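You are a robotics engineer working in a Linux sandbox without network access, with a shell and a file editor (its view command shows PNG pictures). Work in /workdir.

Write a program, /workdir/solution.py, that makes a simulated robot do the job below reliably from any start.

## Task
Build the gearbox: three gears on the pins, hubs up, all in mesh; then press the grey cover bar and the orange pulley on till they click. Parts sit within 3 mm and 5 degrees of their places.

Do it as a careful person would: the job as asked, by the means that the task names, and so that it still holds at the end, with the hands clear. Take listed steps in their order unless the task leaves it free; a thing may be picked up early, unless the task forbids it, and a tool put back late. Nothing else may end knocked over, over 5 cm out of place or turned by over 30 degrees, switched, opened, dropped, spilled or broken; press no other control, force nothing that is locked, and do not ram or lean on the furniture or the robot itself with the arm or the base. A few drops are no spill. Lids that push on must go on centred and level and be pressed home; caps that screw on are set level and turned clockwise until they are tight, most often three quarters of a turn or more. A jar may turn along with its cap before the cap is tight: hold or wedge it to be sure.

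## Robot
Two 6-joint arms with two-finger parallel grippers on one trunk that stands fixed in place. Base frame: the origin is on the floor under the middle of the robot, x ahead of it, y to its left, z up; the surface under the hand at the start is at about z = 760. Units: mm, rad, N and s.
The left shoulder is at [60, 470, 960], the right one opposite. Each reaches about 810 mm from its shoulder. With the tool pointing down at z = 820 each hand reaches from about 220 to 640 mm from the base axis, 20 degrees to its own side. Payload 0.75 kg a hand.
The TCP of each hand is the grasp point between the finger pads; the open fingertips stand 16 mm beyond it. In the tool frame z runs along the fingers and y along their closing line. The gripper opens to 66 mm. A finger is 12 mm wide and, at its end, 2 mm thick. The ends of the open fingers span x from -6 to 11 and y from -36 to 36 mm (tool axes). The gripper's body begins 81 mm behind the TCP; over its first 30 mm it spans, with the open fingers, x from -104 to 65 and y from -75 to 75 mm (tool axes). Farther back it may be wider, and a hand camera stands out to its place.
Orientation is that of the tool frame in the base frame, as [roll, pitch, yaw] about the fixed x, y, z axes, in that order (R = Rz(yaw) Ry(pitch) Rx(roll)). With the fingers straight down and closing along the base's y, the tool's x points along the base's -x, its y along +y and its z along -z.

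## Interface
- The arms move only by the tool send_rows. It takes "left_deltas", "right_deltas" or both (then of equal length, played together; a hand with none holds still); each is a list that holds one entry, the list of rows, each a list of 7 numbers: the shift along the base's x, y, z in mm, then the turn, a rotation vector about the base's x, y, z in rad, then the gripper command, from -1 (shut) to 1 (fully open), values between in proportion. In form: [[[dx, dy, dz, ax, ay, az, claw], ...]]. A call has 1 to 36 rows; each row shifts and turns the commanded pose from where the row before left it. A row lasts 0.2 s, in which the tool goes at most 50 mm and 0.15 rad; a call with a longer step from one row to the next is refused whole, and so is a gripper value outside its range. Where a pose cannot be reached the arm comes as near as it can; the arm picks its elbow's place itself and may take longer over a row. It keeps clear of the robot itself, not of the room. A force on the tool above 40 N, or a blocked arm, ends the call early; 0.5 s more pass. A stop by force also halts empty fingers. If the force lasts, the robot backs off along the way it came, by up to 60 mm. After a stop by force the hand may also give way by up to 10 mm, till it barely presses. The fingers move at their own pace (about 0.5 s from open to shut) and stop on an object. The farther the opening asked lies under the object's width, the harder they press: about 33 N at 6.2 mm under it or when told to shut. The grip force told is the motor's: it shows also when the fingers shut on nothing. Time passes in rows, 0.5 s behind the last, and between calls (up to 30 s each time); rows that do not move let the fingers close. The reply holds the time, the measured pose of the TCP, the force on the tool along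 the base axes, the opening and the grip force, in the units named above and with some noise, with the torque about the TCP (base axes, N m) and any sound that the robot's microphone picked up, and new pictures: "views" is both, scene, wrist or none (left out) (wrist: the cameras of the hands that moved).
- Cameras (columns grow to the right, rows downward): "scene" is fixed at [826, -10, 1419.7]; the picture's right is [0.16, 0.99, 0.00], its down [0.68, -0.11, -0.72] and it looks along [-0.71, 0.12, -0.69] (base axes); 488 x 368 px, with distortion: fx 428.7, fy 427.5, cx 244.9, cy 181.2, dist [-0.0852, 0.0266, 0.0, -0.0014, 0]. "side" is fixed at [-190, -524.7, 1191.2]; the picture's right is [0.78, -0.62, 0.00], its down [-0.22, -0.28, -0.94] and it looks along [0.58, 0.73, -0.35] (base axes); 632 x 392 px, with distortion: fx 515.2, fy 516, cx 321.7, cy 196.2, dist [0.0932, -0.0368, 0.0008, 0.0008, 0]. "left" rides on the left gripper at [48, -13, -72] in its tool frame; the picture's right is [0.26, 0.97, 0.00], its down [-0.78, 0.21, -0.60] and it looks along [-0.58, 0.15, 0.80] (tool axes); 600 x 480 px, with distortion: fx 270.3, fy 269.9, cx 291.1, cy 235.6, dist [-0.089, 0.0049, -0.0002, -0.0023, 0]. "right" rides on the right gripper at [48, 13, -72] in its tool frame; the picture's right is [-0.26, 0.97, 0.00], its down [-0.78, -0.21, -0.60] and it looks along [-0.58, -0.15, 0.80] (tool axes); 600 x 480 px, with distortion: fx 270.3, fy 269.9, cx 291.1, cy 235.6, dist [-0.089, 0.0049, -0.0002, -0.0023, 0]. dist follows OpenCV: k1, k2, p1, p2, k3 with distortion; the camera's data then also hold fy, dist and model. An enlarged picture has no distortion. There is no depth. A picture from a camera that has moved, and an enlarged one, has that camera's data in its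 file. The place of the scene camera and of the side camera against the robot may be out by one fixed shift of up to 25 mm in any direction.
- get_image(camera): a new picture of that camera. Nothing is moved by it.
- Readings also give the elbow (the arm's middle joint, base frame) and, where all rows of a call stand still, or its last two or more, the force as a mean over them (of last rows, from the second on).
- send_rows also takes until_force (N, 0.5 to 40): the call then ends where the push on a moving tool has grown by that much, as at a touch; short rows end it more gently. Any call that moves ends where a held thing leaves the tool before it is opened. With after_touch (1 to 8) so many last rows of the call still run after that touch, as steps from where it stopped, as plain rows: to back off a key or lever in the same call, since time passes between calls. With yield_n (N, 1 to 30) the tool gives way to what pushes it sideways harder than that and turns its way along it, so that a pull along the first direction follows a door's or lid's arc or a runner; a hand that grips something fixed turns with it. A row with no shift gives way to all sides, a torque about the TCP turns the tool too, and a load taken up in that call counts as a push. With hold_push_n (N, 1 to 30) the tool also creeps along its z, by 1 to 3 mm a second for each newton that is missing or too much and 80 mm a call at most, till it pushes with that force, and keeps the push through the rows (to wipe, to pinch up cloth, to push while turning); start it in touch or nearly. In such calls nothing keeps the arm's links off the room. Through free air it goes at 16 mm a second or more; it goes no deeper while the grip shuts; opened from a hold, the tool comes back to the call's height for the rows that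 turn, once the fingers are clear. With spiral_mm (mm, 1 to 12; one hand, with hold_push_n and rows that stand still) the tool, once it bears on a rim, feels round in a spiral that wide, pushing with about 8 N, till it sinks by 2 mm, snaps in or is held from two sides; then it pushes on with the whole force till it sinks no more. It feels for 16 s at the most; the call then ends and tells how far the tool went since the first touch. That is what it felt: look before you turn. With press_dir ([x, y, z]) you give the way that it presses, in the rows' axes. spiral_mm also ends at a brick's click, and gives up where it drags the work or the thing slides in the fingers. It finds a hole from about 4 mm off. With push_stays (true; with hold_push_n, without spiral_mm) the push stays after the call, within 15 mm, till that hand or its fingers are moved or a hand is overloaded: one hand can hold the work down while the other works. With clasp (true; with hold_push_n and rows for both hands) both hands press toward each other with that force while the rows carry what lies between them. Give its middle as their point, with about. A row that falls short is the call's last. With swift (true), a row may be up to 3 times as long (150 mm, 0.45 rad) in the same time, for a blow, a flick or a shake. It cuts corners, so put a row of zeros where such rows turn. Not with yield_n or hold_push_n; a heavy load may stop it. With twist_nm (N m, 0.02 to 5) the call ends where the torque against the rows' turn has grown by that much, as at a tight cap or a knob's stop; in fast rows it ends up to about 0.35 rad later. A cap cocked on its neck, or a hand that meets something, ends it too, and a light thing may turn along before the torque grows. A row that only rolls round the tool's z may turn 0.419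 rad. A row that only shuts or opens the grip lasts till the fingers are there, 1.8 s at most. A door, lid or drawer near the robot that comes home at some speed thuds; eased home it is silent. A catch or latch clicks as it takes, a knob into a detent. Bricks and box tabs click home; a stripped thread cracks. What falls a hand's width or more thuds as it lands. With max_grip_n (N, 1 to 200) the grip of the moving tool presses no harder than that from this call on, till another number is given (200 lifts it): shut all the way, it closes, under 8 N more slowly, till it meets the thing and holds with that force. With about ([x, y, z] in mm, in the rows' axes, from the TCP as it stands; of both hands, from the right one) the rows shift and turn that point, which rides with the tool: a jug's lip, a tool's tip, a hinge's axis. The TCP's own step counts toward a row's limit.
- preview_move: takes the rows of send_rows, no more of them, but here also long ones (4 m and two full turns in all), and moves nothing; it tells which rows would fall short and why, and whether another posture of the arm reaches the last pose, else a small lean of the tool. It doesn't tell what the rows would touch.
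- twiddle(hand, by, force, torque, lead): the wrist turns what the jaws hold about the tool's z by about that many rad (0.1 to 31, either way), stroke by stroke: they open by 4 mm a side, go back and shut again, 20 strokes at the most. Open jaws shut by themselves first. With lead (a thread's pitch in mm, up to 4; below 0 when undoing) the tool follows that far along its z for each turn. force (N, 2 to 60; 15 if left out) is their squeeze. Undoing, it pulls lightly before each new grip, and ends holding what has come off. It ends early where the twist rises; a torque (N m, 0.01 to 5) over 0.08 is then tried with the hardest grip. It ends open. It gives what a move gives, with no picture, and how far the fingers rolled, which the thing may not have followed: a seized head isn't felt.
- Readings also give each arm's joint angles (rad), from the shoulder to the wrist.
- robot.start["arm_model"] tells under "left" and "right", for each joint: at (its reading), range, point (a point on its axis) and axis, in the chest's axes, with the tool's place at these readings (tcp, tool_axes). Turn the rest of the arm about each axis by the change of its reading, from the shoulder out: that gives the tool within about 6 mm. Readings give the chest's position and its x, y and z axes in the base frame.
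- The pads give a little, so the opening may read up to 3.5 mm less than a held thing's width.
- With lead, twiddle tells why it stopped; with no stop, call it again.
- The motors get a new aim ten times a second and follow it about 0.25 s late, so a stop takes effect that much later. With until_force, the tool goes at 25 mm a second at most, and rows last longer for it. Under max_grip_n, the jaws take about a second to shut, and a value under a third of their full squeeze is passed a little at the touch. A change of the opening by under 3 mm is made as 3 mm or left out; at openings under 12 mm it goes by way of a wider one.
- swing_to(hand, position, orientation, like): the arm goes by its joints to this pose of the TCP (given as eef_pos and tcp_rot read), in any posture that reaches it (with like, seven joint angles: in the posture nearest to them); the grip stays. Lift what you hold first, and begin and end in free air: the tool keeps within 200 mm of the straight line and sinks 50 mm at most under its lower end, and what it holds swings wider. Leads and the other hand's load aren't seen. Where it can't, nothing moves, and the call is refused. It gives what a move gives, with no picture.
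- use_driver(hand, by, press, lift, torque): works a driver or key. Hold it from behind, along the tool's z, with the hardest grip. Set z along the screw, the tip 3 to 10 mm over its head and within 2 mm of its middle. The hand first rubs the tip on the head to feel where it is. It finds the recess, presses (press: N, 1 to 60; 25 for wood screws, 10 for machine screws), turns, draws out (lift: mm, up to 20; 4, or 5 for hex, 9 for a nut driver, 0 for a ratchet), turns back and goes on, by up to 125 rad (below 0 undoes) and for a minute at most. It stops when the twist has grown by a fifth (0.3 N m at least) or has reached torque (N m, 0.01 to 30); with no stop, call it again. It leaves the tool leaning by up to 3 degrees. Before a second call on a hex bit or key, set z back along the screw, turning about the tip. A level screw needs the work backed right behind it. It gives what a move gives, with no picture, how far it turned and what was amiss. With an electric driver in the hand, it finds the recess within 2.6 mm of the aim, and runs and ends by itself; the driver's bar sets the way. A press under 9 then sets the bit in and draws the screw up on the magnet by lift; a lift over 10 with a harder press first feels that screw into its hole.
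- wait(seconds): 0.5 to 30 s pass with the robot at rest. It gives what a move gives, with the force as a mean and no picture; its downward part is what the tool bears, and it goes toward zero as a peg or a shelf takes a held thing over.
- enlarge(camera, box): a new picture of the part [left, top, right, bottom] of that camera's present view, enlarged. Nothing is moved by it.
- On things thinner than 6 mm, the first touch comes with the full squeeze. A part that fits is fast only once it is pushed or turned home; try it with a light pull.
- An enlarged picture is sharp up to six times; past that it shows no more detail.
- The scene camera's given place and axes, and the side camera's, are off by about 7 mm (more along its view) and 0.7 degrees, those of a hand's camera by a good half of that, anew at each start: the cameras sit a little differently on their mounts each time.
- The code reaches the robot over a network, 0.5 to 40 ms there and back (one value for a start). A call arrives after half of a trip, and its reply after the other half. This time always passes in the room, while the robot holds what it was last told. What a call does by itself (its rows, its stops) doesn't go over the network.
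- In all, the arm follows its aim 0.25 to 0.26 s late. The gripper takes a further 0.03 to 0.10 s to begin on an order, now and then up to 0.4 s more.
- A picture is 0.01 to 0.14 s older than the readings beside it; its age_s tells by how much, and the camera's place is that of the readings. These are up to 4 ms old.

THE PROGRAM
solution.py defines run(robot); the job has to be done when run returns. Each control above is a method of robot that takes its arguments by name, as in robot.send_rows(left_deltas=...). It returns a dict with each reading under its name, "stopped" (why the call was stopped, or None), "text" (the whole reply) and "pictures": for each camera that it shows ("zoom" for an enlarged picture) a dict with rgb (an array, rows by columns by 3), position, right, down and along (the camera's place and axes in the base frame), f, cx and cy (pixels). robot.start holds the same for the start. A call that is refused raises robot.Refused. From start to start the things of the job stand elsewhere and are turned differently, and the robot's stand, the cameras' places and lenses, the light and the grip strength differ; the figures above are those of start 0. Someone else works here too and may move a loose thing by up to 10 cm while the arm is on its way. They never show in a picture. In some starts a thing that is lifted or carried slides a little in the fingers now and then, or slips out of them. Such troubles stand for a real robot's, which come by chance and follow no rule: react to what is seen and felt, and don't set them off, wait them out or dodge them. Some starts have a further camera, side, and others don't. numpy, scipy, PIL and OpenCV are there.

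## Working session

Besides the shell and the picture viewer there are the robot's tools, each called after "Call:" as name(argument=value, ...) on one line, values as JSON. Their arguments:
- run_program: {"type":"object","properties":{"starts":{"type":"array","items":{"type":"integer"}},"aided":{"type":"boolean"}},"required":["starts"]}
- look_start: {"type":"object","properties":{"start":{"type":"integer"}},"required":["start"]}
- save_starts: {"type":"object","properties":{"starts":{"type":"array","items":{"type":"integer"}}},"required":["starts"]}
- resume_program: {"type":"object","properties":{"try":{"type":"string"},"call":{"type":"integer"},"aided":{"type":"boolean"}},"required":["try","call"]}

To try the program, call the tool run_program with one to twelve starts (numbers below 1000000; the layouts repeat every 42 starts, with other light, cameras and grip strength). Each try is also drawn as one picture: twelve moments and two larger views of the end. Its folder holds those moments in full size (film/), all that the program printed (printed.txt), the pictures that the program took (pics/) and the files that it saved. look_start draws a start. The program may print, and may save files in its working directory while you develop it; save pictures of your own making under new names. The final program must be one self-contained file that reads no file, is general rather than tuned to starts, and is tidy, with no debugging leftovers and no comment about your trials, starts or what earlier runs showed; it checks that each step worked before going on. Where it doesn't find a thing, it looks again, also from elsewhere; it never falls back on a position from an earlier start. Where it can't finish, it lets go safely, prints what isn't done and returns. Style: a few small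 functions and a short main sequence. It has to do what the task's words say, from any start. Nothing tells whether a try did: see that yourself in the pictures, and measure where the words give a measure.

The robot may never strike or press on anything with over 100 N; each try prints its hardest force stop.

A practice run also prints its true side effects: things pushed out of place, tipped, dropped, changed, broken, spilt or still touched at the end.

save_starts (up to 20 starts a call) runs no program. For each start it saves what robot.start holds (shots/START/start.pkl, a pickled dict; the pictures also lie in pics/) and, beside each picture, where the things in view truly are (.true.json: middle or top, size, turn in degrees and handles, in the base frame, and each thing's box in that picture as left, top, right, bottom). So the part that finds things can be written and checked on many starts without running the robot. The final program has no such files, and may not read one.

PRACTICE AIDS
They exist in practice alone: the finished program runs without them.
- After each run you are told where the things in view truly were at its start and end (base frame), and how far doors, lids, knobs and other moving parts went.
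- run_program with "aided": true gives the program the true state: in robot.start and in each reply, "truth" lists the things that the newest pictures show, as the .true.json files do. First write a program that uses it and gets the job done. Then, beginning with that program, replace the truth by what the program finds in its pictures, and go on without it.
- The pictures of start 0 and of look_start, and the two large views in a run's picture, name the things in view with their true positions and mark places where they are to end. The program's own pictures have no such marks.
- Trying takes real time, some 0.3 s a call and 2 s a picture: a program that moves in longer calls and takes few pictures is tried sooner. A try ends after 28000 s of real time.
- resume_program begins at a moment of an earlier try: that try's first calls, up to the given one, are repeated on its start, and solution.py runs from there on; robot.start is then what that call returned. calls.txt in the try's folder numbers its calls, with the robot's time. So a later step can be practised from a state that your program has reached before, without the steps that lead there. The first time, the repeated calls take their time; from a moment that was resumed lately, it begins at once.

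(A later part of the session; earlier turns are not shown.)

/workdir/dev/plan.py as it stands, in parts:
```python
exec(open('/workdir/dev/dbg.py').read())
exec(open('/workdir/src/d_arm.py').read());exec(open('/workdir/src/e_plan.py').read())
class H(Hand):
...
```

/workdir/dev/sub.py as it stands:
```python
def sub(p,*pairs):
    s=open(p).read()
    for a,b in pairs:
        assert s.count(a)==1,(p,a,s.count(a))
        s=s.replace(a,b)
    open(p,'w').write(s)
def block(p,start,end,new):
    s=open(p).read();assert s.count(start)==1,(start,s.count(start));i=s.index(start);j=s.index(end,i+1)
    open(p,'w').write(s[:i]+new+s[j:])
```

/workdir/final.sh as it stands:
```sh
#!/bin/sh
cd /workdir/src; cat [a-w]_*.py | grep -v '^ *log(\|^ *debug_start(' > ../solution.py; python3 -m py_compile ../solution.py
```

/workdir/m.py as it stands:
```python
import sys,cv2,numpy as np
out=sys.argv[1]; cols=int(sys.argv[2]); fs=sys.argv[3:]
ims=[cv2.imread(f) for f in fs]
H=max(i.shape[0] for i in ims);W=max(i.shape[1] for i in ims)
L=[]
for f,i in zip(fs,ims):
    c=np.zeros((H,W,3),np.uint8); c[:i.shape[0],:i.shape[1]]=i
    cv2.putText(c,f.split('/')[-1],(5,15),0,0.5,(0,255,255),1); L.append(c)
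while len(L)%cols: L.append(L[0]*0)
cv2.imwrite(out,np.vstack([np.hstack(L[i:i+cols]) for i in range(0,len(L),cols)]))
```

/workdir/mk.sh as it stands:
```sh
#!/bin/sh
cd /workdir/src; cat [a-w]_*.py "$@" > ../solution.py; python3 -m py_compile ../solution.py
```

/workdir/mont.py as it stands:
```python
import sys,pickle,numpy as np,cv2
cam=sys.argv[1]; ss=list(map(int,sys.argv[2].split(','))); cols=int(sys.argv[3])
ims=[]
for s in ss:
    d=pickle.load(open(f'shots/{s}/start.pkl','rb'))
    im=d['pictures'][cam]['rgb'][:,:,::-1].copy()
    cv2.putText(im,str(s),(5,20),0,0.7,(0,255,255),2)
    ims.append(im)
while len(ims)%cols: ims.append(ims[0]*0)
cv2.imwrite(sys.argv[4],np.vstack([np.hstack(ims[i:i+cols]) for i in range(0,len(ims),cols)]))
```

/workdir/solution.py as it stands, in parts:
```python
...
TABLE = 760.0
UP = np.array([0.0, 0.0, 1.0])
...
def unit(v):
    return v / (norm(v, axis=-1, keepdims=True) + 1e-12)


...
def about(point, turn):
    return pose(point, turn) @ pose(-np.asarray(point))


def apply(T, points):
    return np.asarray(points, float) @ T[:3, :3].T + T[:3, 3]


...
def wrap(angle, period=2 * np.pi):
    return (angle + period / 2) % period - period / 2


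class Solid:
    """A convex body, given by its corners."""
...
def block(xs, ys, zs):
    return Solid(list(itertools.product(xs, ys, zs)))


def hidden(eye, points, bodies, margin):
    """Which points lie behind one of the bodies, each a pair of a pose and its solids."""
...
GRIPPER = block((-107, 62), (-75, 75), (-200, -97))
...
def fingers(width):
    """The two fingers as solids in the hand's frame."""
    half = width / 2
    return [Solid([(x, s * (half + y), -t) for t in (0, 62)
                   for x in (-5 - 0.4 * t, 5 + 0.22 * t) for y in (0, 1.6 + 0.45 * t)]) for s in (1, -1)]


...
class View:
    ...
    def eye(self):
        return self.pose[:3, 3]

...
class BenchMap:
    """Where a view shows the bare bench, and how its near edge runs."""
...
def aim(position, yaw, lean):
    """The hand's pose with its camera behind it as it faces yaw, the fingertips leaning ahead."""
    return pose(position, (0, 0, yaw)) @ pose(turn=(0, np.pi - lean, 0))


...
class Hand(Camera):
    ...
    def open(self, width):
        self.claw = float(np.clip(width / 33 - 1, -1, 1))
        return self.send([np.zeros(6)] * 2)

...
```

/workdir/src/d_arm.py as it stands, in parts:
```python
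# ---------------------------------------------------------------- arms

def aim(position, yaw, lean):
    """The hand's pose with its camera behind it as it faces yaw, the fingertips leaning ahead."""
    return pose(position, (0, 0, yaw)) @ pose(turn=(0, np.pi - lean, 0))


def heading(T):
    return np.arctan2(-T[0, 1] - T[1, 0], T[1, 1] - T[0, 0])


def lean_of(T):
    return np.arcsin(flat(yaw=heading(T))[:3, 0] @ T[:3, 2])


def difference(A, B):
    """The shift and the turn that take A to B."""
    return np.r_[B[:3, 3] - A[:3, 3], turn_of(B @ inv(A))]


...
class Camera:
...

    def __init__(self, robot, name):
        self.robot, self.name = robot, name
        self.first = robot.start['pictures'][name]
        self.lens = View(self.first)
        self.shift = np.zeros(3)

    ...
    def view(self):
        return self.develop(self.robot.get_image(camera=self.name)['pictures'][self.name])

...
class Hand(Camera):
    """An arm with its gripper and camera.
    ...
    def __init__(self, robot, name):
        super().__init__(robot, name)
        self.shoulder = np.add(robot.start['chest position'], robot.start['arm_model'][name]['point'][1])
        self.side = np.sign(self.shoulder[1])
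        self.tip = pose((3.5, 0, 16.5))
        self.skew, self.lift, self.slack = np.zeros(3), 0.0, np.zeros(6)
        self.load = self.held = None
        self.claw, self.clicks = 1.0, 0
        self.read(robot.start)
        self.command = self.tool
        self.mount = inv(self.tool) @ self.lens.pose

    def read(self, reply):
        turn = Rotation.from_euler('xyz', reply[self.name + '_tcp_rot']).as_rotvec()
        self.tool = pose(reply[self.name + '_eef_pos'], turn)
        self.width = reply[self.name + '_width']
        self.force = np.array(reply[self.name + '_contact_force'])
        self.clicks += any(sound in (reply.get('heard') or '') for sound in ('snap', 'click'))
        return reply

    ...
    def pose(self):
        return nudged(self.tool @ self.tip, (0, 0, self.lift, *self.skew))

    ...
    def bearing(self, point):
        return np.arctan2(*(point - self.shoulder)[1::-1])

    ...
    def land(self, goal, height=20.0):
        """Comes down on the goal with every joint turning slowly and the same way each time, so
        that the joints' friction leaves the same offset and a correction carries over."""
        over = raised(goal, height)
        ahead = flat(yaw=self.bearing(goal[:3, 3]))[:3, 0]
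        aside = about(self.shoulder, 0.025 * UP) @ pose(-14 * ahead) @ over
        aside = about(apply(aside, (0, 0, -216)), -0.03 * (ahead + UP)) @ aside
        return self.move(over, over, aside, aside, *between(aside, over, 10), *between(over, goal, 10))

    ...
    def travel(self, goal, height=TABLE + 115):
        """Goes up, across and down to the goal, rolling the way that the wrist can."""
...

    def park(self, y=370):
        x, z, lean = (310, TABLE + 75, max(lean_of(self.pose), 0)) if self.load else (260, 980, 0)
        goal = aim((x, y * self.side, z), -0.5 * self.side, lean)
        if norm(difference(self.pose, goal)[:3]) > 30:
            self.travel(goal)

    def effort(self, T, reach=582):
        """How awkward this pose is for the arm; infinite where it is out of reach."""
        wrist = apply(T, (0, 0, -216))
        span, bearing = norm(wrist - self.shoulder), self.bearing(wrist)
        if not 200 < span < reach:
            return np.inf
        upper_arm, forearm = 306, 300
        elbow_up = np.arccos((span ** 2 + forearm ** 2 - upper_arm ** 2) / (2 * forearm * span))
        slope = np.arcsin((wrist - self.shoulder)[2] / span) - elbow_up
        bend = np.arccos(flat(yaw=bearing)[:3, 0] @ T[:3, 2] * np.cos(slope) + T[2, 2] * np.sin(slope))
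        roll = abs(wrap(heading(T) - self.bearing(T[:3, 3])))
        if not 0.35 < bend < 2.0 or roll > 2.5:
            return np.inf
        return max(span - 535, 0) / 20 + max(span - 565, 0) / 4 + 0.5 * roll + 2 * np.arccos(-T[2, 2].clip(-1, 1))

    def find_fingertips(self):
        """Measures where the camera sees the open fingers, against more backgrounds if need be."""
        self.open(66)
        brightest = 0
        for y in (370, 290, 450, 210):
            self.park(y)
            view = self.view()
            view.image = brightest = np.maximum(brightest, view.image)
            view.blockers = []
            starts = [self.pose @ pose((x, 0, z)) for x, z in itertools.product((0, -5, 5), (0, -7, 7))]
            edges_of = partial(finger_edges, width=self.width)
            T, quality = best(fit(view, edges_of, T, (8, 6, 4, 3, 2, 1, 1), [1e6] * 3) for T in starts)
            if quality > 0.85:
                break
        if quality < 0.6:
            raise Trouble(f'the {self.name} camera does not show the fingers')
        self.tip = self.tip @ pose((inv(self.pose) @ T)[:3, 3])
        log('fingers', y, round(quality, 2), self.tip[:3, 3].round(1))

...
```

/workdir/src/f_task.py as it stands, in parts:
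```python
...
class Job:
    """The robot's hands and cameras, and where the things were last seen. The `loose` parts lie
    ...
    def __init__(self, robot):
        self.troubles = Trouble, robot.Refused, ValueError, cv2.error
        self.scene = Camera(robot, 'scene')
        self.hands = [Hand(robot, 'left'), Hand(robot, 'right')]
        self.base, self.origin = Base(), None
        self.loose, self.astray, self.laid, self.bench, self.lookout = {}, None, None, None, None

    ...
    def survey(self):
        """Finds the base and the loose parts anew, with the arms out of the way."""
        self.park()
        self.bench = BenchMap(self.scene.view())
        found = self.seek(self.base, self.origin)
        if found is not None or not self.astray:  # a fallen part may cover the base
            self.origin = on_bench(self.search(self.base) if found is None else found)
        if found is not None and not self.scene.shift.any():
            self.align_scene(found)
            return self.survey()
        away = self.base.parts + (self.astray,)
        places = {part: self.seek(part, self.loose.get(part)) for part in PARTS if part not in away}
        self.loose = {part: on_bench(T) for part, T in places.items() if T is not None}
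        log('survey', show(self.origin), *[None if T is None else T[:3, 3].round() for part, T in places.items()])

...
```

View /workdir/v/a.png

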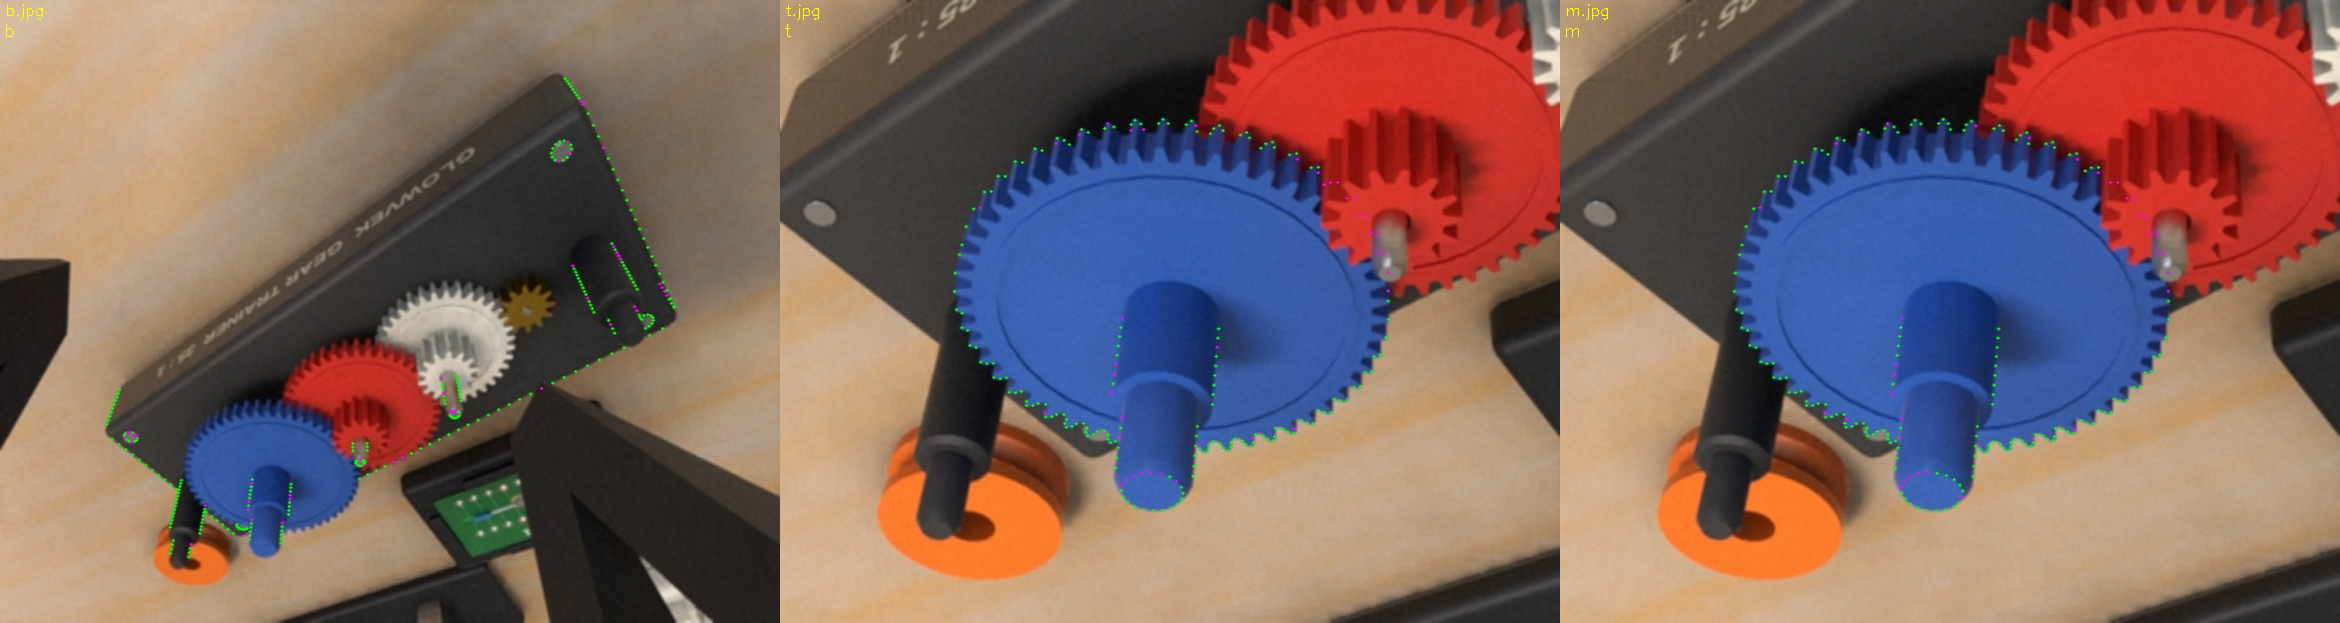

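```bash
cd /workdir && P=runs/057_start1009/pics; python3 m.py v/a.png 4 $P/204_scene.png $P/{205,206,207,208,209}_zoom.png $P/{222,223,228,229}_zoom.png $P/{152_scene,153_zoom,154_zoom,155_zoom,156_zoom,157_zoom}.png && python3 -c "
import cv2;i=cv2.imread('v/a.png');print(i.shape);cv2.imwrite('v/a.png',cv2.resize(i,None,fx=.7,fy=.7,interpolation=cv2.INTER_AREA))"
```

```text
(1488, 1952, 3)
```

View /workdir/v/a.png

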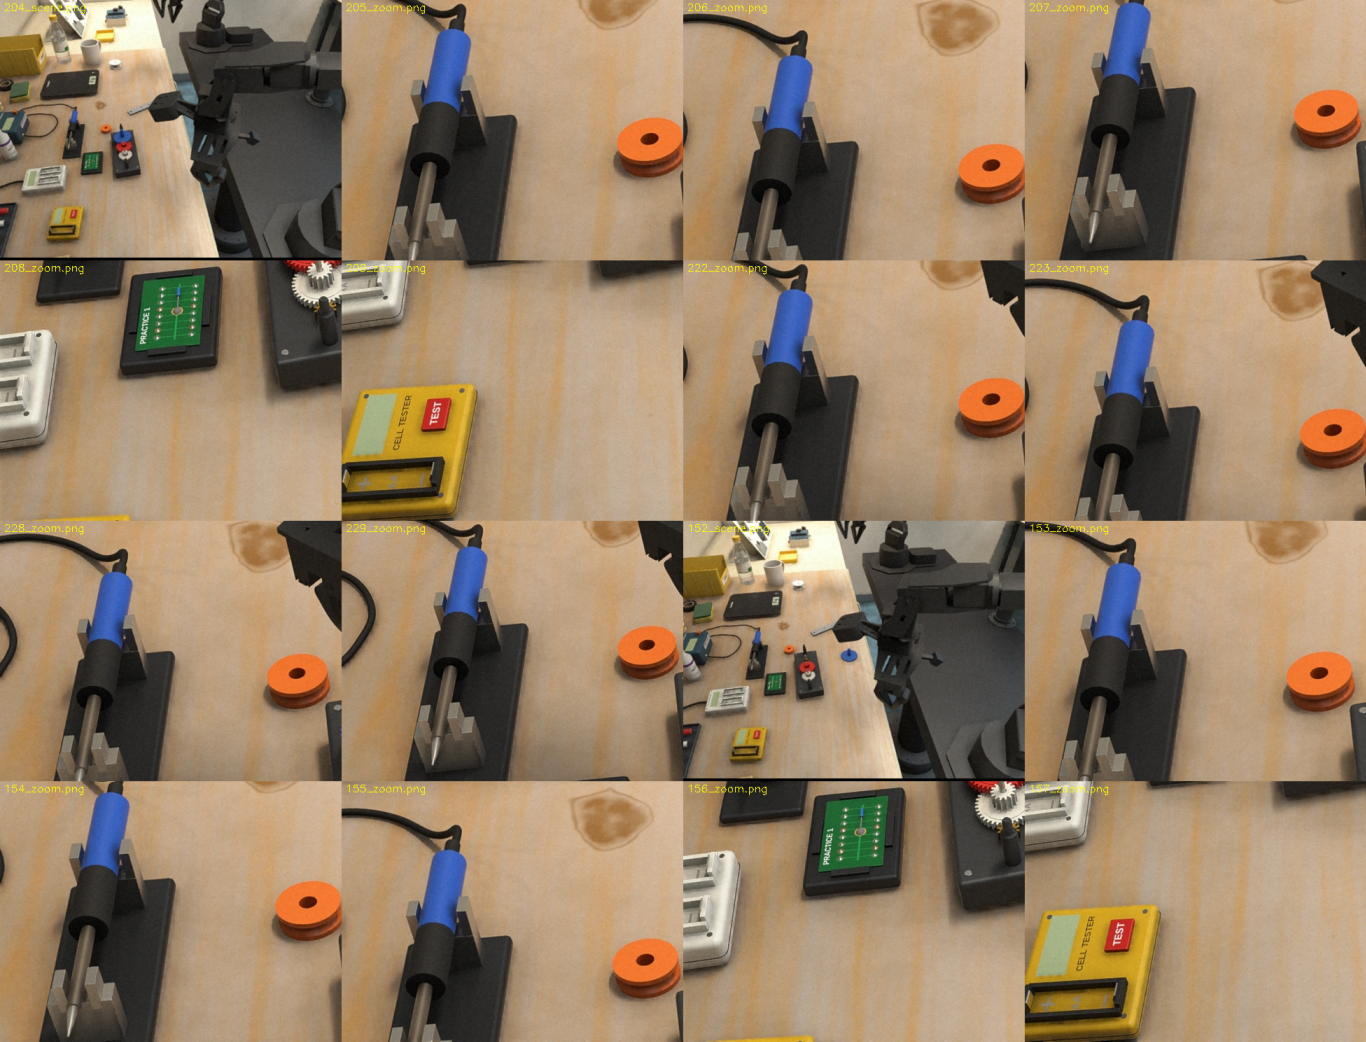

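```bash
cd /workdir && cat > dev/s2.py <<'E'
import sys,json,pickle,numpy as np
sys.path.insert(0,'/workdir')
from solution import *
ARM=[block((-107,62),(-75,75),(-200,-97)),block((-40,90),(-50,50),(-290,-60))]
def occl(eye,pts,x,y,z,yaw):
    b=[(aim((x,y*s,z),yaw*s,0),ARM+fingers(66)) for s in(1,-1)]
    return hidden(eye,pts,b,0).mean()
pts=np.array([(x,y,765) for x in range(240,531,20) for y in range(-320,321,20)],float)
C=[(260,370,980,-.5),(200,400,980,-.5),(180,380,980,-1.2),(170,330,960,-1.2),(240,560,980,0.3),(260,370,900,-.5),(200,600,960,0.8)]
for s in range(40):
    d=pickle.load(open(f'shots/{s}/start.pkl','rb'));e=np.array(d['pictures']['scene']['position'])
    print(s,e.round(),[round(occl(e,pts,*c),2).item() for c in C])
E
python3 dev/s2.py
```

```text
0 [ 826.  -10. 1420.] [0.0, 0.0, 0.0, 0.0, 0.0, 0.0, 0.0]
1 [ 796.  106. 1525.] [0.0, 0.0, 0.0, 0.0, 0.0, 0.0, 0.0]
2 [ 853.  -64. 1362.] [0.0, 0.0, 0.0, 0.0, 0.0, 0.0, 0.0]
3 [ -51. -435. 1354.] [0.09, 0.13, 0.36, 0.61, 0.0, 0.13, 0.0]
4 [ 507. -562. 1442.] [0.02, 0.0, 0.0, 0.0, 0.0, 0.06, 0.0]
5 [ 717.    6. 1516.] [0.0, 0.0, 0.0, 0.0, 0.0, 0.0, 0.0]
6 [-153.  525. 1333.] [0.04, 0.13, 0.22, 0.42, 0.0, 0.14, 0.0]
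7 [ 694.  138. 1547.] [0.0, 0.0, 0.0, 0.0, 0.0, 0.0, 0.0]
8 [ 635. -357. 1524.] [0.0, 0.0, 0.0, 0.0, 0.0, 0.0, 0.0]
9 [ 646. -425. 1529.] [0.0, 0.0, 0.0, 0.0, 0.0, 0.0, 0.0]
10 [ 686. -391. 1421.] [0.0, 0.0, 0.0, 0.0, 0.0, 0.0, 0.0]
11 [ -29.  412. 1537.] [0.13, 0.14, 0.32, 0.45, 0.0, 0.14, 0.0]
12 [ 780.   26. 1543.] [0.0, 0.0, 0.0, 0.0, 0.0, 0.0, 0.0]
13 [ 823.   57. 1382.] [0.0, 0.0, 0.0, 0.0, 0.0, 0.0, 0.0]
14 [ 946. -205. 1330.] [0.0, 0.0, 0.0, 0.0, 0.0, 0.0, 0.0]
15 [ 553. -531. 1397.] [0.0, 0.0, 0.0, 0.0, 0.0, 0.03, 0.0]
16 [ 851.  107. 1369.] [0.0, 0.0, 0.0, 0.0, 0.0, 0.0, 0.0]
17 [ 642.  336. 1498.] [0.0, 0.0, 0.0, 0.0, 0.0, 0.0, 0.0]
18 [ 834. -184. 1380.] [0.0, 0.0, 0.0, 0.0, 0.0, 0.0, 0.0]
19 [ -13.  336. 1552.] [0.08, 0.07, 0.2, 0.33, 0.0, 0.1, 0.0]
20 [ 775.  344. 1436.] [0.0, 0.0, 0.0, 0.0, 0.0, 0.0, 0.0]
21 [ 828.  204. 1486.] [0.0, 0.0, 0.0, 0.0, 0.0, 0.0, 0.0]
22 [ 704. -469. 1333.] [0.0, 0.0, 0.0, 0.0, 0.0, 0.0, 0.0]
23 [ 739.  207. 1572.] [0.0, 0.0, 0.0, 0.0, 0.0, 0.0, 0.0]
24 [ 779. -469. 1392.] [0.0, 0.0, 0.0, 0.0, 0.0, 0.0, 0.0]
25 [ 815. -264. 1438.] [0.0, 0.0, 0.0, 0.0, 0.0, 0.0, 0.0]
26 [ 792.  154. 1536.] [0.0, 0.0, 0.0, 0.0, 0.0, 0.0, 0.0]
27 [ 727. -244. 1493.] [0.0, 0.0, 0.0, 0.0, 0.0, 0.0, 0.0]
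28 [ 948.   54. 1334.] [0.0, 0.0, 0.0, 0.0, 0.0, 0.0, 0.0]
29 [ 856. -168. 1459.] [0.0, 0.0, 0.0, 0.0, 0.0, 0.0, 0.0]
30 [ 677. -241. 1573.] [0.0, 0.0, 0.0, 0.0, 0.0, 0.0, 0.0]
31 [ 784. -118. 1542.] [0.0, 0.0, 0.0, 0.0, 0.0, 0.0, 0.0]
32 [-179.  428. 1398.] [0.03, 0.05, 0.16, 0.33, 0.0, 0.08, 0.0]
33 [ 838. -147. 1502.] [0.0, 0.0, 0.0, 0.0, 0.0, 0.0, 0.0]
34 [ 801. -212. 1378.] [0.0, 0.0, 0.0, 0.0, 0.0, 0.0, 0.0]
35 [ 840. -285. 1319.] [0.0, 0.0, 0.0, 0.0, 0.0, 0.0, 0.0]
36 [ -96.  330. 1522.] [0.04, 0.04, 0.18, 0.33, 0.0, 0.07, 0.0]
37 [ 923.   82. 1393.] [0.0, 0.0, 0.0, 0.0, 0.0, 0.0, 0.0]
38 [ 797.  -83. 1457.] [0.0, 0.0, 0.0, 0.0, 0.0, 0.0, 0.0]
39 [ 784.   12. 1510.] [0.0, 0.0, 0.0, 0.0, 0.0, 0.0, 0.0]
```

```bash
cd /workdir && cat > dev/s3.py <<'E'
import sys,json,pickle,glob,numpy as np
sys.path.insert(0,'/workdir')
from solution import *
ARM=[block((-107,62),(-75,75),(-200,-97)),block((-40,90),(-50,50),(-290,-60))]
def rod(a,b,r=38):
    return Solid([p+r*np.array(d) for p in(a,b) for d in itertools.product((-.8,.8),repeat=3)])
def body(x,y,z,yaw):
    b=[]
    for s in(1,-1):
        T=aim((x,y*s,z),yaw*s,0);w=apply(T,(0,0,-216));sh=np.array([60,470*s,960.]);d=w-sh;L=norm(d)
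        el=np.arcsin(d[2]/L)+np.arccos((L*L+306**2-300**2)/(2*L*306));e=sh+306*np.r_[unit(d[:2])*np.cos(el),np.sin(el)]
        b+=[(T,ARM+fingers(66)),(np.eye(4),[rod(sh,e),rod(e,w)])]
    return b
pts=np.array([(x,y,765) for x in range(240,531,20) for y in range(-320,321,20)],float)
C=[(260,370,980,-.5),(240,560,980,0.3),(180,380,980,-1.2),(150,620,960,1.0),(200,600,960,0.8)]
B=[body(*c) for c in C]
for f in sorted(glob.glob('runs/057*/pics/000_scene.json')):print(json.load(open(f))['position'])
for el in(42,60):
  for az in range(50,160,12):
    e=np.array([400,0,760])+850*np.r_[np.cos(np.radians(el))*np.array([np.cos(np.radians(az)),np.sin(np.radians(az))]),np.sin(np.radians(el))]
    print(el,az,e.round(),[round(hidden(e,pts,b,0).mean(),2).item() for b in B])
E
python3 dev/s3.py
```

```text
[782.9, 322.5, 1410.7]
[373.5, 669.9, 1395.2]
[634.9, 155.2, 1541.6]
[822.4, -283.6, 1361.8]
[706.4, 360.7, 1410.6]
[759.4, 31.8, 1474.9]
[775.8, -21.7, 1432.3]
[875.3, 334.4, 1343.1]
42 50 [ 806.  484. 1329.] [0.0, 0.0, 0.0, 0.0, 0.0]
42 62 [ 697.  558. 1329.] [0.0, 0.0, 0.0, 0.0, 0.0]
42 74 [ 574.  607. 1329.] [0.0, 0.0, 0.0, 0.0, 0.0]
42 86 [ 444.  630. 1329.] [0.11, 0.0, 0.0, 0.0, 0.0]
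42 98 [ 312.  626. 1329.] [0.73, 0.2, 0.03, 0.0, 0.0]
42 110 [ 184.  594. 1329.] [0.9, 0.99, 0.55, 0.0, 0.18]
42 122 [  65.  536. 1329.] [1.0, 0.83, 1.0, 0.22, 0.5]
42 134 [ -39.  454. 1329.] [0.11, 0.85, 0.41, 1.0, 1.0]
42 146 [-124.  353. 1329.] [0.0, 0.0, 0.09, 0.07, 0.0]
42 158 [-186.  237. 1329.] [0.0, 0.0, 0.0, 0.0, 0.0]
60 50 [ 673.  326. 1496.] [0.0, 0.0, 0.0, 0.0, 0.0]
60 62 [ 600.  375. 1496.] [0.0, 0.0, 0.0, 0.0, 0.0]
60 74 [ 517.  409. 1496.] [0.01, 0.0, 0.0, 0.0, 0.0]
60 86 [ 430.  424. 1496.] [0.06, 0.0, 0.0, 0.0, 0.0]
60 98 [ 341.  421. 1496.] [0.21, 0.0, 0.0, 0.0, 0.0]
60 110 [ 255.  399. 1496.] [0.29, 0.0, 0.07, 0.0, 0.0]
60 122 [ 175.  360. 1496.] [0.22, 0.0, 0.13, 0.0, 0.0]
60 134 [ 105.  306. 1496.] [0.09, 0.0, 0.12, 0.0, 0.0]
60 146 [  48.  238. 1496.] [0.02, 0.0, 0.04, 0.0, 0.0]
60 158 [   6.  159. 1496.] [0.0, 0.0, 0.0, 0.0, 0.0]
```

```bash
cd /workdir && python3 mont.py scene 3,4,6,11,15,22 3 v/a.png; python3 - <<'E'
import pickle
d=pickle.load(open('/workdir/shots/0/start.pkl','rb'))
m=d['arm_model']['left'];print(m['range'],m['at'],m['point'])
E
```

```text
[[-3.05433, 3.05433], [-1.81514, 1.22173], [0.0, 0.0], [0.03491, 3.10669], [-3.05433, 3.05433], [-1.8326, 2.19911], [-3.05433, 3.05433]] [0.68522, 0.03648, 0.0, 1.50011, -0.00175, 1.6249, 0.6826] [[60.0, 470.0, -48.0], [60.0, 470.0, 0.0], [60.0, 470.0, 0.0], [114.6, 425.4, 297.6], [269.3, 298.9, 304.5], [346.7, 235.7, 307.9], [345.2, 237.1, 203.2]]
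```

View /workdir/v/a.png

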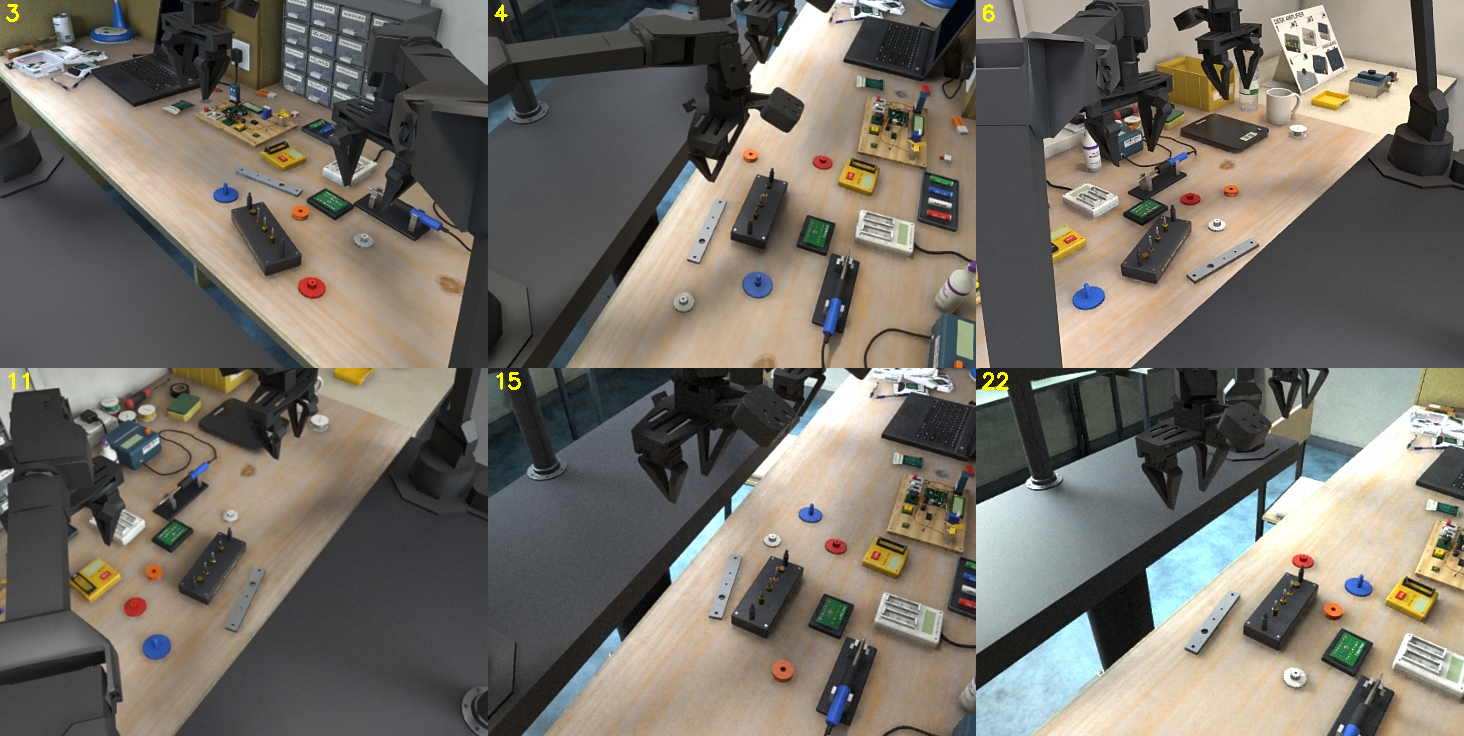

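```bash
cd /workdir && python3 - <<'E'
exec(open('dev/sub.py').read())
sub('src/d_arm.py',
('''# ---------------------------------------------------------------- arms

''','''# ---------------------------------------------------------------- arms

UPPER_ARM, FOREARM, WRIST = 306, 300, (0, 0, -216)
RESTS = ((260, 370, -0.5), (240, 560, 0.3), (170, 630, 0.95))  # x, y and yaw at which the left hand may wait


'''),
('''    def __init__(self, robot, name):
        super().__init__(robot, name)
        self.shoulder''','''    def __init__(self, robot, name, onlooker):
        super().__init__(robot, name)
        self.shoulder'''),
('''        self.mount = inv(self.tool) @ self.lens.pose
''','''        self.mount = inv(self.tool) @ self.lens.pose
        self.rest = min((self.aside(*rest) for rest in RESTS), key=lambda T: self.shadow(T, onlooker))
'''),
("about(apply(aside, (0, 0, -216))","about(apply(aside, WRIST)"),
)
block('src/d_arm.py','    def park(self, y=370):','        roll = abs(wrap(heading(T)','''    def aside(self, x, y, yaw, z=TABLE + 220, lean=0):
        """The pose on this hand's own side that is like the given one on the left."""
        return aim((x, y * self.side, z), yaw * self.side, lean)

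    def park(self):
        goal = self.aside(310, 370, -0.5, TABLE + 75, max(lean_of(self.pose), 0)) if self.load else self.rest
        if norm(difference(self.pose, goal)[:3]) > 30:
            self.travel(goal)

    def elbow(self, wrist):
        span = norm(wrist - self.shoulder)
        slope = np.arcsin((wrist - self.shoulder)[2] / span)
        slope += np.arccos((span ** 2 + UPPER_ARM ** 2 - FOREARM ** 2) / (2 * UPPER_ARM * span))
        return apply(pose(self.shoulder, self.bearing(wrist) * UP), UPPER_ARM * np.r_[np.cos(slope), 0, np.sin(slope)])

    def shadow(self, T, eye):
        """The share of the bench that the arm hides from the eye with its hand at T."""
        joints = self.shoulder, self.elbow(apply(T, WRIST)), apply(T, WRIST), T[:3, 3]
        girth = block(*[(-35, 35)] * 3).corners
        links = [Solid(np.vstack([start + girth, end + girth])) for start, end in zip(joints, joints[1:])]
        bench = np.array(list(itertools.product(range(220, 561, 20), range(-340, 341, 20), [TABLE])))
        return hidden(eye, bench, [(np.eye(4), links), (T, [GRIPPER])], 10).mean()

    def effort(self, T, reach=582):
        """How awkward this pose is for the arm; infinite where it is out of reach."""
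        wrist = apply(T, WRIST)
        span = norm(wrist - self.shoulder)
        if not 200 < span < reach:
            return np.inf
        bend = np.arccos(unit(wrist - self.elbow(wrist)) @ T[:3, 2])
''')
sub('src/d_arm.py',("            self.park(y)\n","            self.travel(self.aside(260, y, -0.5))\n"))
sub('src/f_task.py',
("        self.hands = [Hand(robot, 'left'), Hand(robot, 'right')]\n","        self.hands = [Hand(robot, name, self.scene.lens.eye) for name in ('left', 'right')]\n"),
("""        self.bench = BenchMap(self.scene.view())
""","""        if not self.holder:
            self.bench = BenchMap(self.scene.view())
"""))
E
./final.sh; cat > dev/s4.py <<'E'
import sys,pickle,numpy as np,importlib.util,time
sys.path.insert(0,'/workdir')
import solution as S, final_057 as O
class R:
    Refused=Exception
    def __init__(s,d):s.start=d
for s in range(40):
    r=R(pickle.load(open(f'shots/{s}/start.pkl','rb')));j=S.Job(r)
    if any(abs(h.rest[1,3])>371 for h in j.hands):print(s,j.scene.lens.eye.round(),[(h.rest[:2,3].round().tolist(),[round(float(h.shadow(h.aside(*q),j.scene.lens.eye)),2) for q in S.RESTS]) for h in j.hands])
h=j.hands[0];o=O.Hand(r,'left');rng=np.random.default_rng(0)
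print([round(float(h.shadow(h.aside(*q),np.array([373,670,1395.]))),2) for q in S.RESTS],[h.effort(h.aside(*q)) for q in S.RESTS])
Ts=[S.aim(rng.uniform((200,-300,760),(600,500,1000)),rng.uniform(-3,3),rng.uniform(-.3,.9)) for _ in range(3000)]
t=time.time();a=np.array([h.effort(T) for T in Ts]);t1=time.time();b=np.array([o.effort(T) for T in Ts]);print(t1-t,time.time()-t1,(np.isfinite(a)!=np.isfinite(b)).sum(),abs(a[np.isfinite(a)]-b[np.isfinite(a)]).max())
E
python3 dev/s4.py
```

```text
4 [ 507. -562. 1442.] [([260.0, 370.0], [0.0, 0.0, 0.0]), ([240.0, -560.0], [0.06, 0.0, 0.0])]
9 [ 646. -425. 1529.] [([260.0, 370.0], [0.0, 0.0, 0.0]), ([240.0, -560.0], [0.0, 0.0, 0.0])]
11 [ -29.  412. 1537.] [([240.0, 560.0], [0.17, 0.0, 0.02]), ([260.0, -370.0], [0.0, 0.0, 0.0])]
15 [ 553. -531. 1397.] [([260.0, 370.0], [0.0, 0.0, 0.0]), ([240.0, -560.0], [0.01, 0.0, 0.0])]
19 [ -13.  336. 1552.] [([240.0, 560.0], [0.13, 0.0, 0.0]), ([260.0, -370.0], [0.0, 0.0, 0.0])]
36 [ -96.  330. 1522.] [([240.0, 560.0], [0.08, 0.0, 0.0]), ([260.0, -370.0], [0.0, 0.0, 0.0])]
[0.51, 0.14, 0.0] [np.float64(0.018476135475616218), np.float64(0.08193484158496456), np.float64(0.009188254593407663)]
0.08168673515319824 0.058478355407714844 0 0.0
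```

Call:
save_starts(starts=[2000,2001,2002,2003,2004,2005,2006,2007,2008,2009,2010,2011,2012,2013,2014,2015,2016,2017,2018,2019])

```text
shots/2000: start.pkl, pics/000_scene.true.json, pics/000_right.true.json, pics/000_left.true.json, pics/000_side.true.json
shots/2001: start.pkl, pics/000_scene.true.json, pics/000_right.true.json, pics/000_left.true.json, pics/000_side.true.json
shots/2002: start.pkl, pics/000_scene.true.json, pics/000_right.true.json, pics/000_left.true.json, pics/000_side.true.json
shots/2003: start.pkl, pics/000_scene.true.json, pics/000_right.true.json, pics/000_left.true.json, pics/000_side.true.json
shots/2004: start.pkl, pics/000_scene.true.json, pics/000_right.true.json, pics/000_left.true.json, pics/000_side.true.json
shots/2005: start.pkl, pics/000_scene.true.json, pics/000_right.true.json, pics/000_left.true.json, pics/000_side.true.json
shots/2006: start.pkl, pics/000_scene.true.json, pics/000_right.true.json, pics/000_left.true.json, pics/000_side.true.json
shots/2007: start.pkl, pics/000_scene.true.json, pics/000_right.true.json, pics/000_left.true.json, pics/000_side.true.json
shots/2008: start.pkl, pics/000_scene.true.json, pics/000_right.true.json, pics/000_left.true.json, pics/000_side.true.json
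shots/2009: start.pkl, pics/000_scene.true.json, pics/000_right.true.json, pics/000_left.true.json, pics/000_side.true.json
shots/2010: start.pkl, pics/000_scene.true.json, pics/000_right.true.json, pics/000_left.true.json, pics/000_side.true.json
shots/2011: start.pkl, pics/000_scene.true.json, pics/000_right.true.json, pics/000_left.true.json, pics/000_side.true.json
shots/2012: start.pkl, pics/000_scene.true.json, pics/000_right.true.json, pics/000_left.true.json, pics/000_side.true.json
shots/2013: start.pkl, pics/000_scene.true.json, pics/000_right.true.json, pics/000_left.true.json, pics/000_side.true.json
shots/2014: start.pkl, pics/000_scene.true.json, pics/000_right.true.json, pics/000_left.true.json, pics/000_side.true.json
shots/2015: start.pkl, pics/000_scene.true.json, pics/000_right.true.json, pics/000_left.true.json, pics/000_side.true.json
shots/2016: start.pkl, pics/000_scene.true.json, pics/000_right.true.json, pics/000_left.true.json, pics/000_side.true.json
shots/2017: start.pkl, pics/000_scene.true.json, pics/000_right.true.json, pics/000_left.true.json, pics/000_side.true.json
shots/2018: start.pkl, pics/000_scene.true.json, pics/000_right.true.json, pics/000_left.true.json, pics/000_side.true.json
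shots/2019: start.pkl, pics/000_scene.true.json, pics/000_right.true.json, pics/000_left.true.json, pics/000_side.true.json
```

Call:
save_starts(starts=[2020,2021,2022,2023,2024,2025,2026,2027,2028,2029,2030,2031,2032,2033,2034,2035,2036,2037,2038,2039])

```text
shots/2020: start.pkl, pics/000_scene.true.json, pics/000_right.true.json, pics/000_left.true.json, pics/000_side.true.json
shots/2021: start.pkl, pics/000_scene.true.json, pics/000_right.true.json, pics/000_left.true.json, pics/000_side.true.json
shots/2022: start.pkl, pics/000_scene.true.json, pics/000_right.true.json, pics/000_left.true.json, pics/000_side.true.json
shots/2023: start.pkl, pics/000_scene.true.json, pics/000_right.true.json, pics/000_left.true.json, pics/000_side.true.json
shots/2024: start.pkl, pics/000_scene.true.json, pics/000_right.true.json, pics/000_left.true.json, pics/000_side.true.json
shots/2025: start.pkl, pics/000_scene.true.json, pics/000_right.true.json, pics/000_left.true.json, pics/000_side.true.json
shots/2026: start.pkl, pics/000_scene.true.json, pics/000_right.true.json, pics/000_left.true.json, pics/000_side.true.json
shots/2027: start.pkl, pics/000_scene.true.json, pics/000_right.true.json, pics/000_left.true.json, pics/000_side.true.json
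shots/2028: start.pkl, pics/000_scene.true.json, pics/000_right.true.json, pics/000_left.true.json, pics/000_side.true.json
shots/2029: start.pkl, pics/000_scene.true.json, pics/000_right.true.json, pics/000_left.true.json, pics/000_side.true.json
shots/2030: start.pkl, pics/000_scene.true.json, pics/000_right.true.json, pics/000_left.true.json, pics/000_side.true.json
shots/2031: start.pkl, pics/000_scene.true.json, pics/000_right.true.json, pics/000_left.true.json, pics/000_side.true.json
shots/2032: start.pkl, pics/000_scene.true.json, pics/000_right.true.json, pics/000_left.true.json, pics/000_side.true.json
shots/2033: start.pkl, pics/000_scene.true.json, pics/000_right.true.json, pics/000_left.true.json, pics/000_side.true.json
shots/2034: start.pkl, pics/000_scene.true.json, pics/000_right.true.json, pics/000_left.true.json, pics/000_side.true.json
shots/2035: start.pkl, pics/000_scene.true.json, pics/000_right.true.json, pics/000_left.true.json, pics/000_side.true.json
shots/2036: start.pkl, pics/000_scene.true.json, pics/000_right.true.json, pics/000_left.true.json, pics/000_side.true.json
shots/2037: start.pkl, pics/000_scene.true.json, pics/000_right.true.json, pics/000_left.true.json, pics/000_side.true.json
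shots/2038: start.pkl, pics/000_scene.true.json, pics/000_right.true.json, pics/000_left.true.json, pics/000_side.true.json
shots/2039: start.pkl, pics/000_scene.true.json, pics/000_right.true.json, pics/000_left.true.json, pics/000_side.true.json
```

Call:
save_starts(starts=[2040,2041,2042,2043,2044,2045,2046,2047,2048,2049,2050,2051,2052,2053,2054,2055,2056,2057,2058,2059])

```text
shots/2040: start.pkl, pics/000_scene.true.json, pics/000_right.true.json, pics/000_left.true.json, pics/000_side.true.json
shots/2041: start.pkl, pics/000_scene.true.json, pics/000_right.true.json, pics/000_left.true.json, pics/000_side.true.json
shots/2042: start.pkl, pics/000_scene.true.json, pics/000_right.true.json, pics/000_left.true.json, pics/000_side.true.json
shots/2043: start.pkl, pics/000_scene.true.json, pics/000_right.true.json, pics/000_left.true.json, pics/000_side.true.json
shots/2044: start.pkl, pics/000_scene.true.json, pics/000_right.true.json, pics/000_left.true.json, pics/000_side.true.json
shots/2045: start.pkl, pics/000_scene.true.json, pics/000_right.true.json, pics/000_left.true.json, pics/000_side.true.json
shots/2046: start.pkl, pics/000_scene.true.json, pics/000_right.true.json, pics/000_left.true.json, pics/000_side.true.json
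shots/2047: start.pkl, pics/000_scene.true.json, pics/000_right.true.json, pics/000_left.true.json, pics/000_side.true.json
shots/2048: start.pkl, pics/000_scene.true.json, pics/000_right.true.json, pics/000_left.true.json, pics/000_side.true.json
shots/2049: start.pkl, pics/000_scene.true.json, pics/000_right.true.json, pics/000_left.true.json, pics/000_side.true.json
shots/2050: start.pkl, pics/000_scene.true.json, pics/000_right.true.json, pics/000_left.true.json, pics/000_side.true.json
shots/2051: start.pkl, pics/000_scene.true.json, pics/000_right.true.json, pics/000_left.true.json, pics/000_side.true.json
shots/2052: start.pkl, pics/000_scene.true.json, pics/000_right.true.json, pics/000_left.true.json, pics/000_side.true.json
shots/2053: start.pkl, pics/000_scene.true.json, pics/000_right.true.json, pics/000_left.true.json, pics/000_side.true.json
shots/2054: start.pkl, pics/000_scene.true.json, pics/000_right.true.json, pics/000_left.true.json, pics/000_side.true.json
shots/2055: start.pkl, pics/000_scene.true.json, pics/000_right.true.json, pics/000_left.true.json, pics/000_side.true.json
shots/2056: start.pkl, pics/000_scene.true.json, pics/000_right.true.json, pics/000_left.true.json, pics/000_side.true.json
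shots/2057: start.pkl, pics/000_scene.true.json, pics/000_right.true.json, pics/000_left.true.json, pics/000_side.true.json
shots/2058: start.pkl, pics/000_scene.true.json, pics/000_right.true.json, pics/000_left.true.json, pics/000_side.true.json
shots/2059: start.pkl, pics/000_scene.true.json, pics/000_right.true.json, pics/000_left.true.json, pics/000_side.true.json
```

```bash
cd /workdir && cat > dev/s4.py <<'E'
import sys,pickle,json,numpy as np
sys.path.insert(0,'/workdir')
import solution as S
class R:
    Refused=Exception
    def __init__(s,d):s.start=d
zs=set()
for s in range(2000,2060):
    r=R(pickle.load(open(f'shots/{s}/start.pkl','rb')));j=S.Job(r)
    sh=[[round(float(h.shadow(h.aside(*q),j.scene.lens.eye)),2) for q in S.RESTS] for h in j.hands]
    L=json.load(open(f'shots/{s}/pics/000_scene.true.json'));L=L if isinstance(L,list) else L.get('things',L.get('truth'))
    zs|={t['foot_top_z'][0] for t in L if t['name']=='gearbox base'}
    n=sum(t['name'] in[p.name for p in S.PARTS] for t in L)
    if max(map(max,sh))>0 or n<5:print(s,s%42,j.scene.lens.eye.round(),sh,n,round(float(j.scene.lens.f[0])),j.scene.lens.size)
print(zs)
E
python3 dev/s4.py; python3 mont.py scene $(seq -s, 2000 2059) 10 v/a.png;  python3 -c "
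import cv2;i=cv2.imread('v/a.png');cv2.imwrite('v/a.png',cv2.resize(i,None,fx=.38,fy=.38,interpolation=cv2.INTER_AREA))"
```

```text
2004 30 [ 574. -312. 1583.] [[0.0, 0.0, 0.0], [0.01, 0.0, 0.0]] 5 408 [488 368]
2005 31 [ 454. -603. 1361.] [[0.0, 0.0, 0.0], [0.18, 0.0, 0.0]] 5 438 [488 368]
2006 32 [ -47.  334. 1542.] [[0.11, 0.0, 0.0], [0.0, 0.0, 0.0]] 5 456 [488 368]
2008 34 [ 511. -588. 1333.] [[0.0, 0.0, 0.0], [0.02, 0.0, 0.0]] 5 427 [488 368]
2012 38 [-128.  437. 1510.] [[0.14, 0.1, 0.3], [0.0, 0.0, 0.0]] 5 456 [488 368]
2024 8 [ 398.  600. 1433.] [[0.36, 0.0, 0.0], [0.0, 0.0, 0.0]] 5 456 [488 368]
2032 16 [ -82.  416. 1417.] [[0.13, 0.14, 0.46], [0.0, 0.0, 0.0]] 5 456 [488 368]
2034 18 [ -64.  394. 1467.] [[0.14, 0.0, 0.15], [0.0, 0.0, 0.0]] 5 456 [488 368]
2046 30 [ 420. -904. 1513.] [[0.0, 0.0, 0.0], [0.34, 0.18, 0.0]] 5 456 [488 368]
2051 35 [-109.  317. 1462.] [[0.06, 0.0, 0.0], [0.0, 0.0, 0.0]] 5 456 [488 368]
2053 37 [ 301.  638. 1308.] [[0.74, 0.53, 0.0], [0.0, 0.0, 0.0]] 5 393 [488 368]
2056 40 [ -16.  328. 1536.] [[0.12, 0.0, 0.0], [0.0, 0.0, 0.0]] 5 456 [488 368]
2058 0 [-198.  441. 1469.] [[0.1, 0.19, 0.39], [0.0, 0.0, 0.0]] 5 456 [488 368]
{760.0}
```

View /workdir/v/a.png

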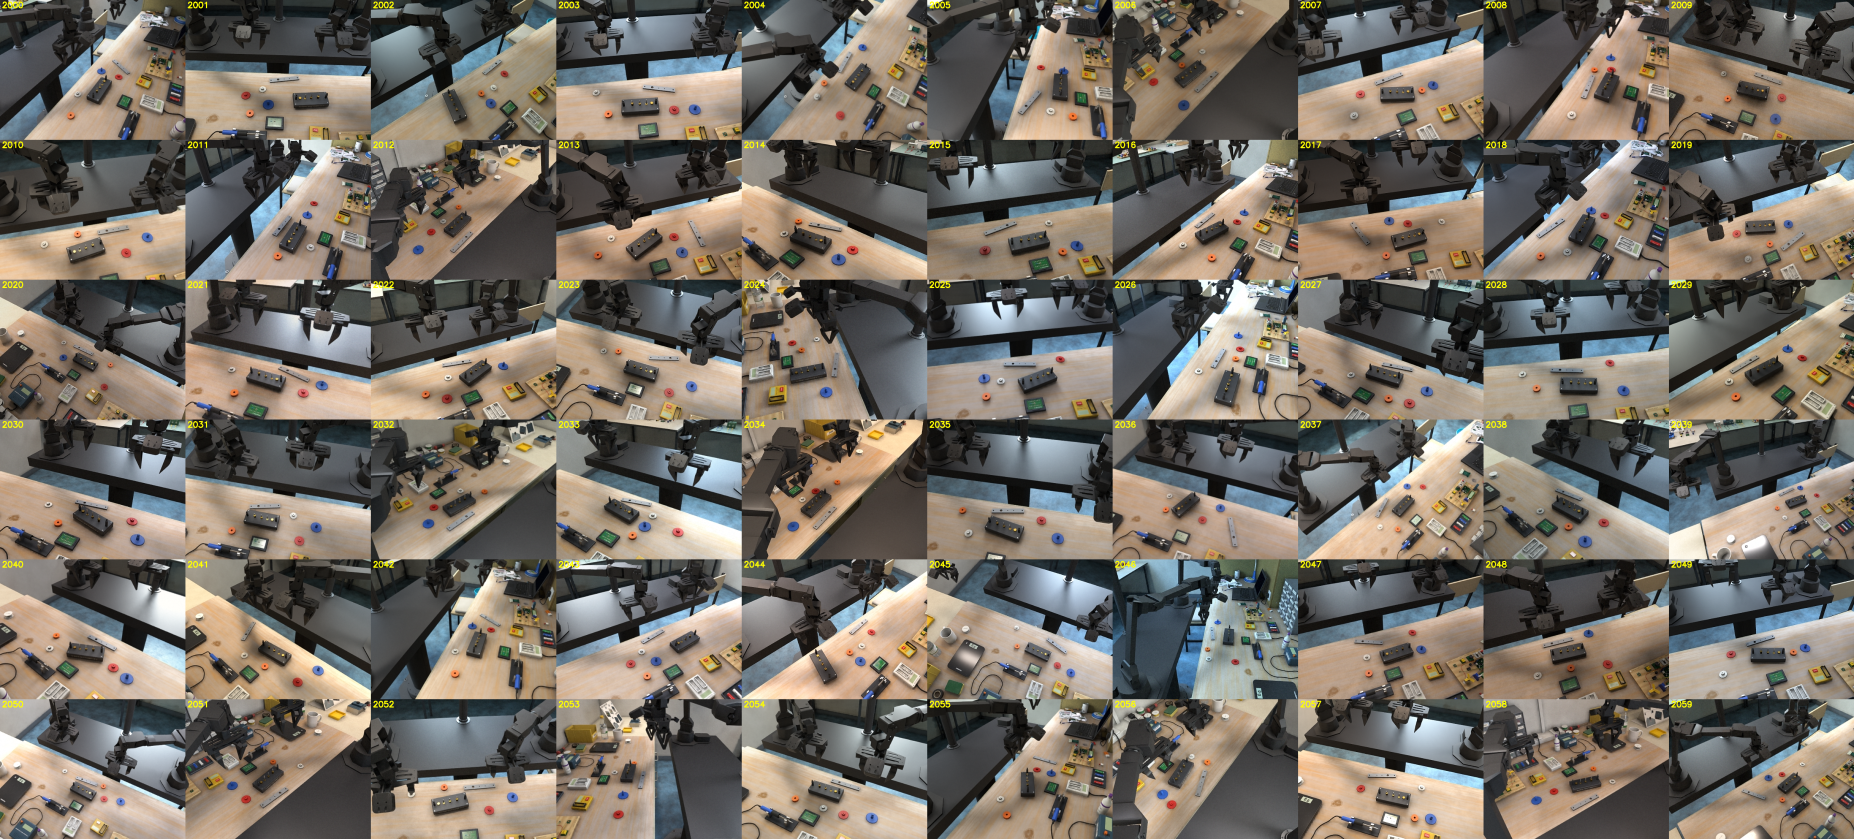

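```bash
cd /workdir && ./mk.sh x_dbg.py && echo ok
```

```text
ok
```

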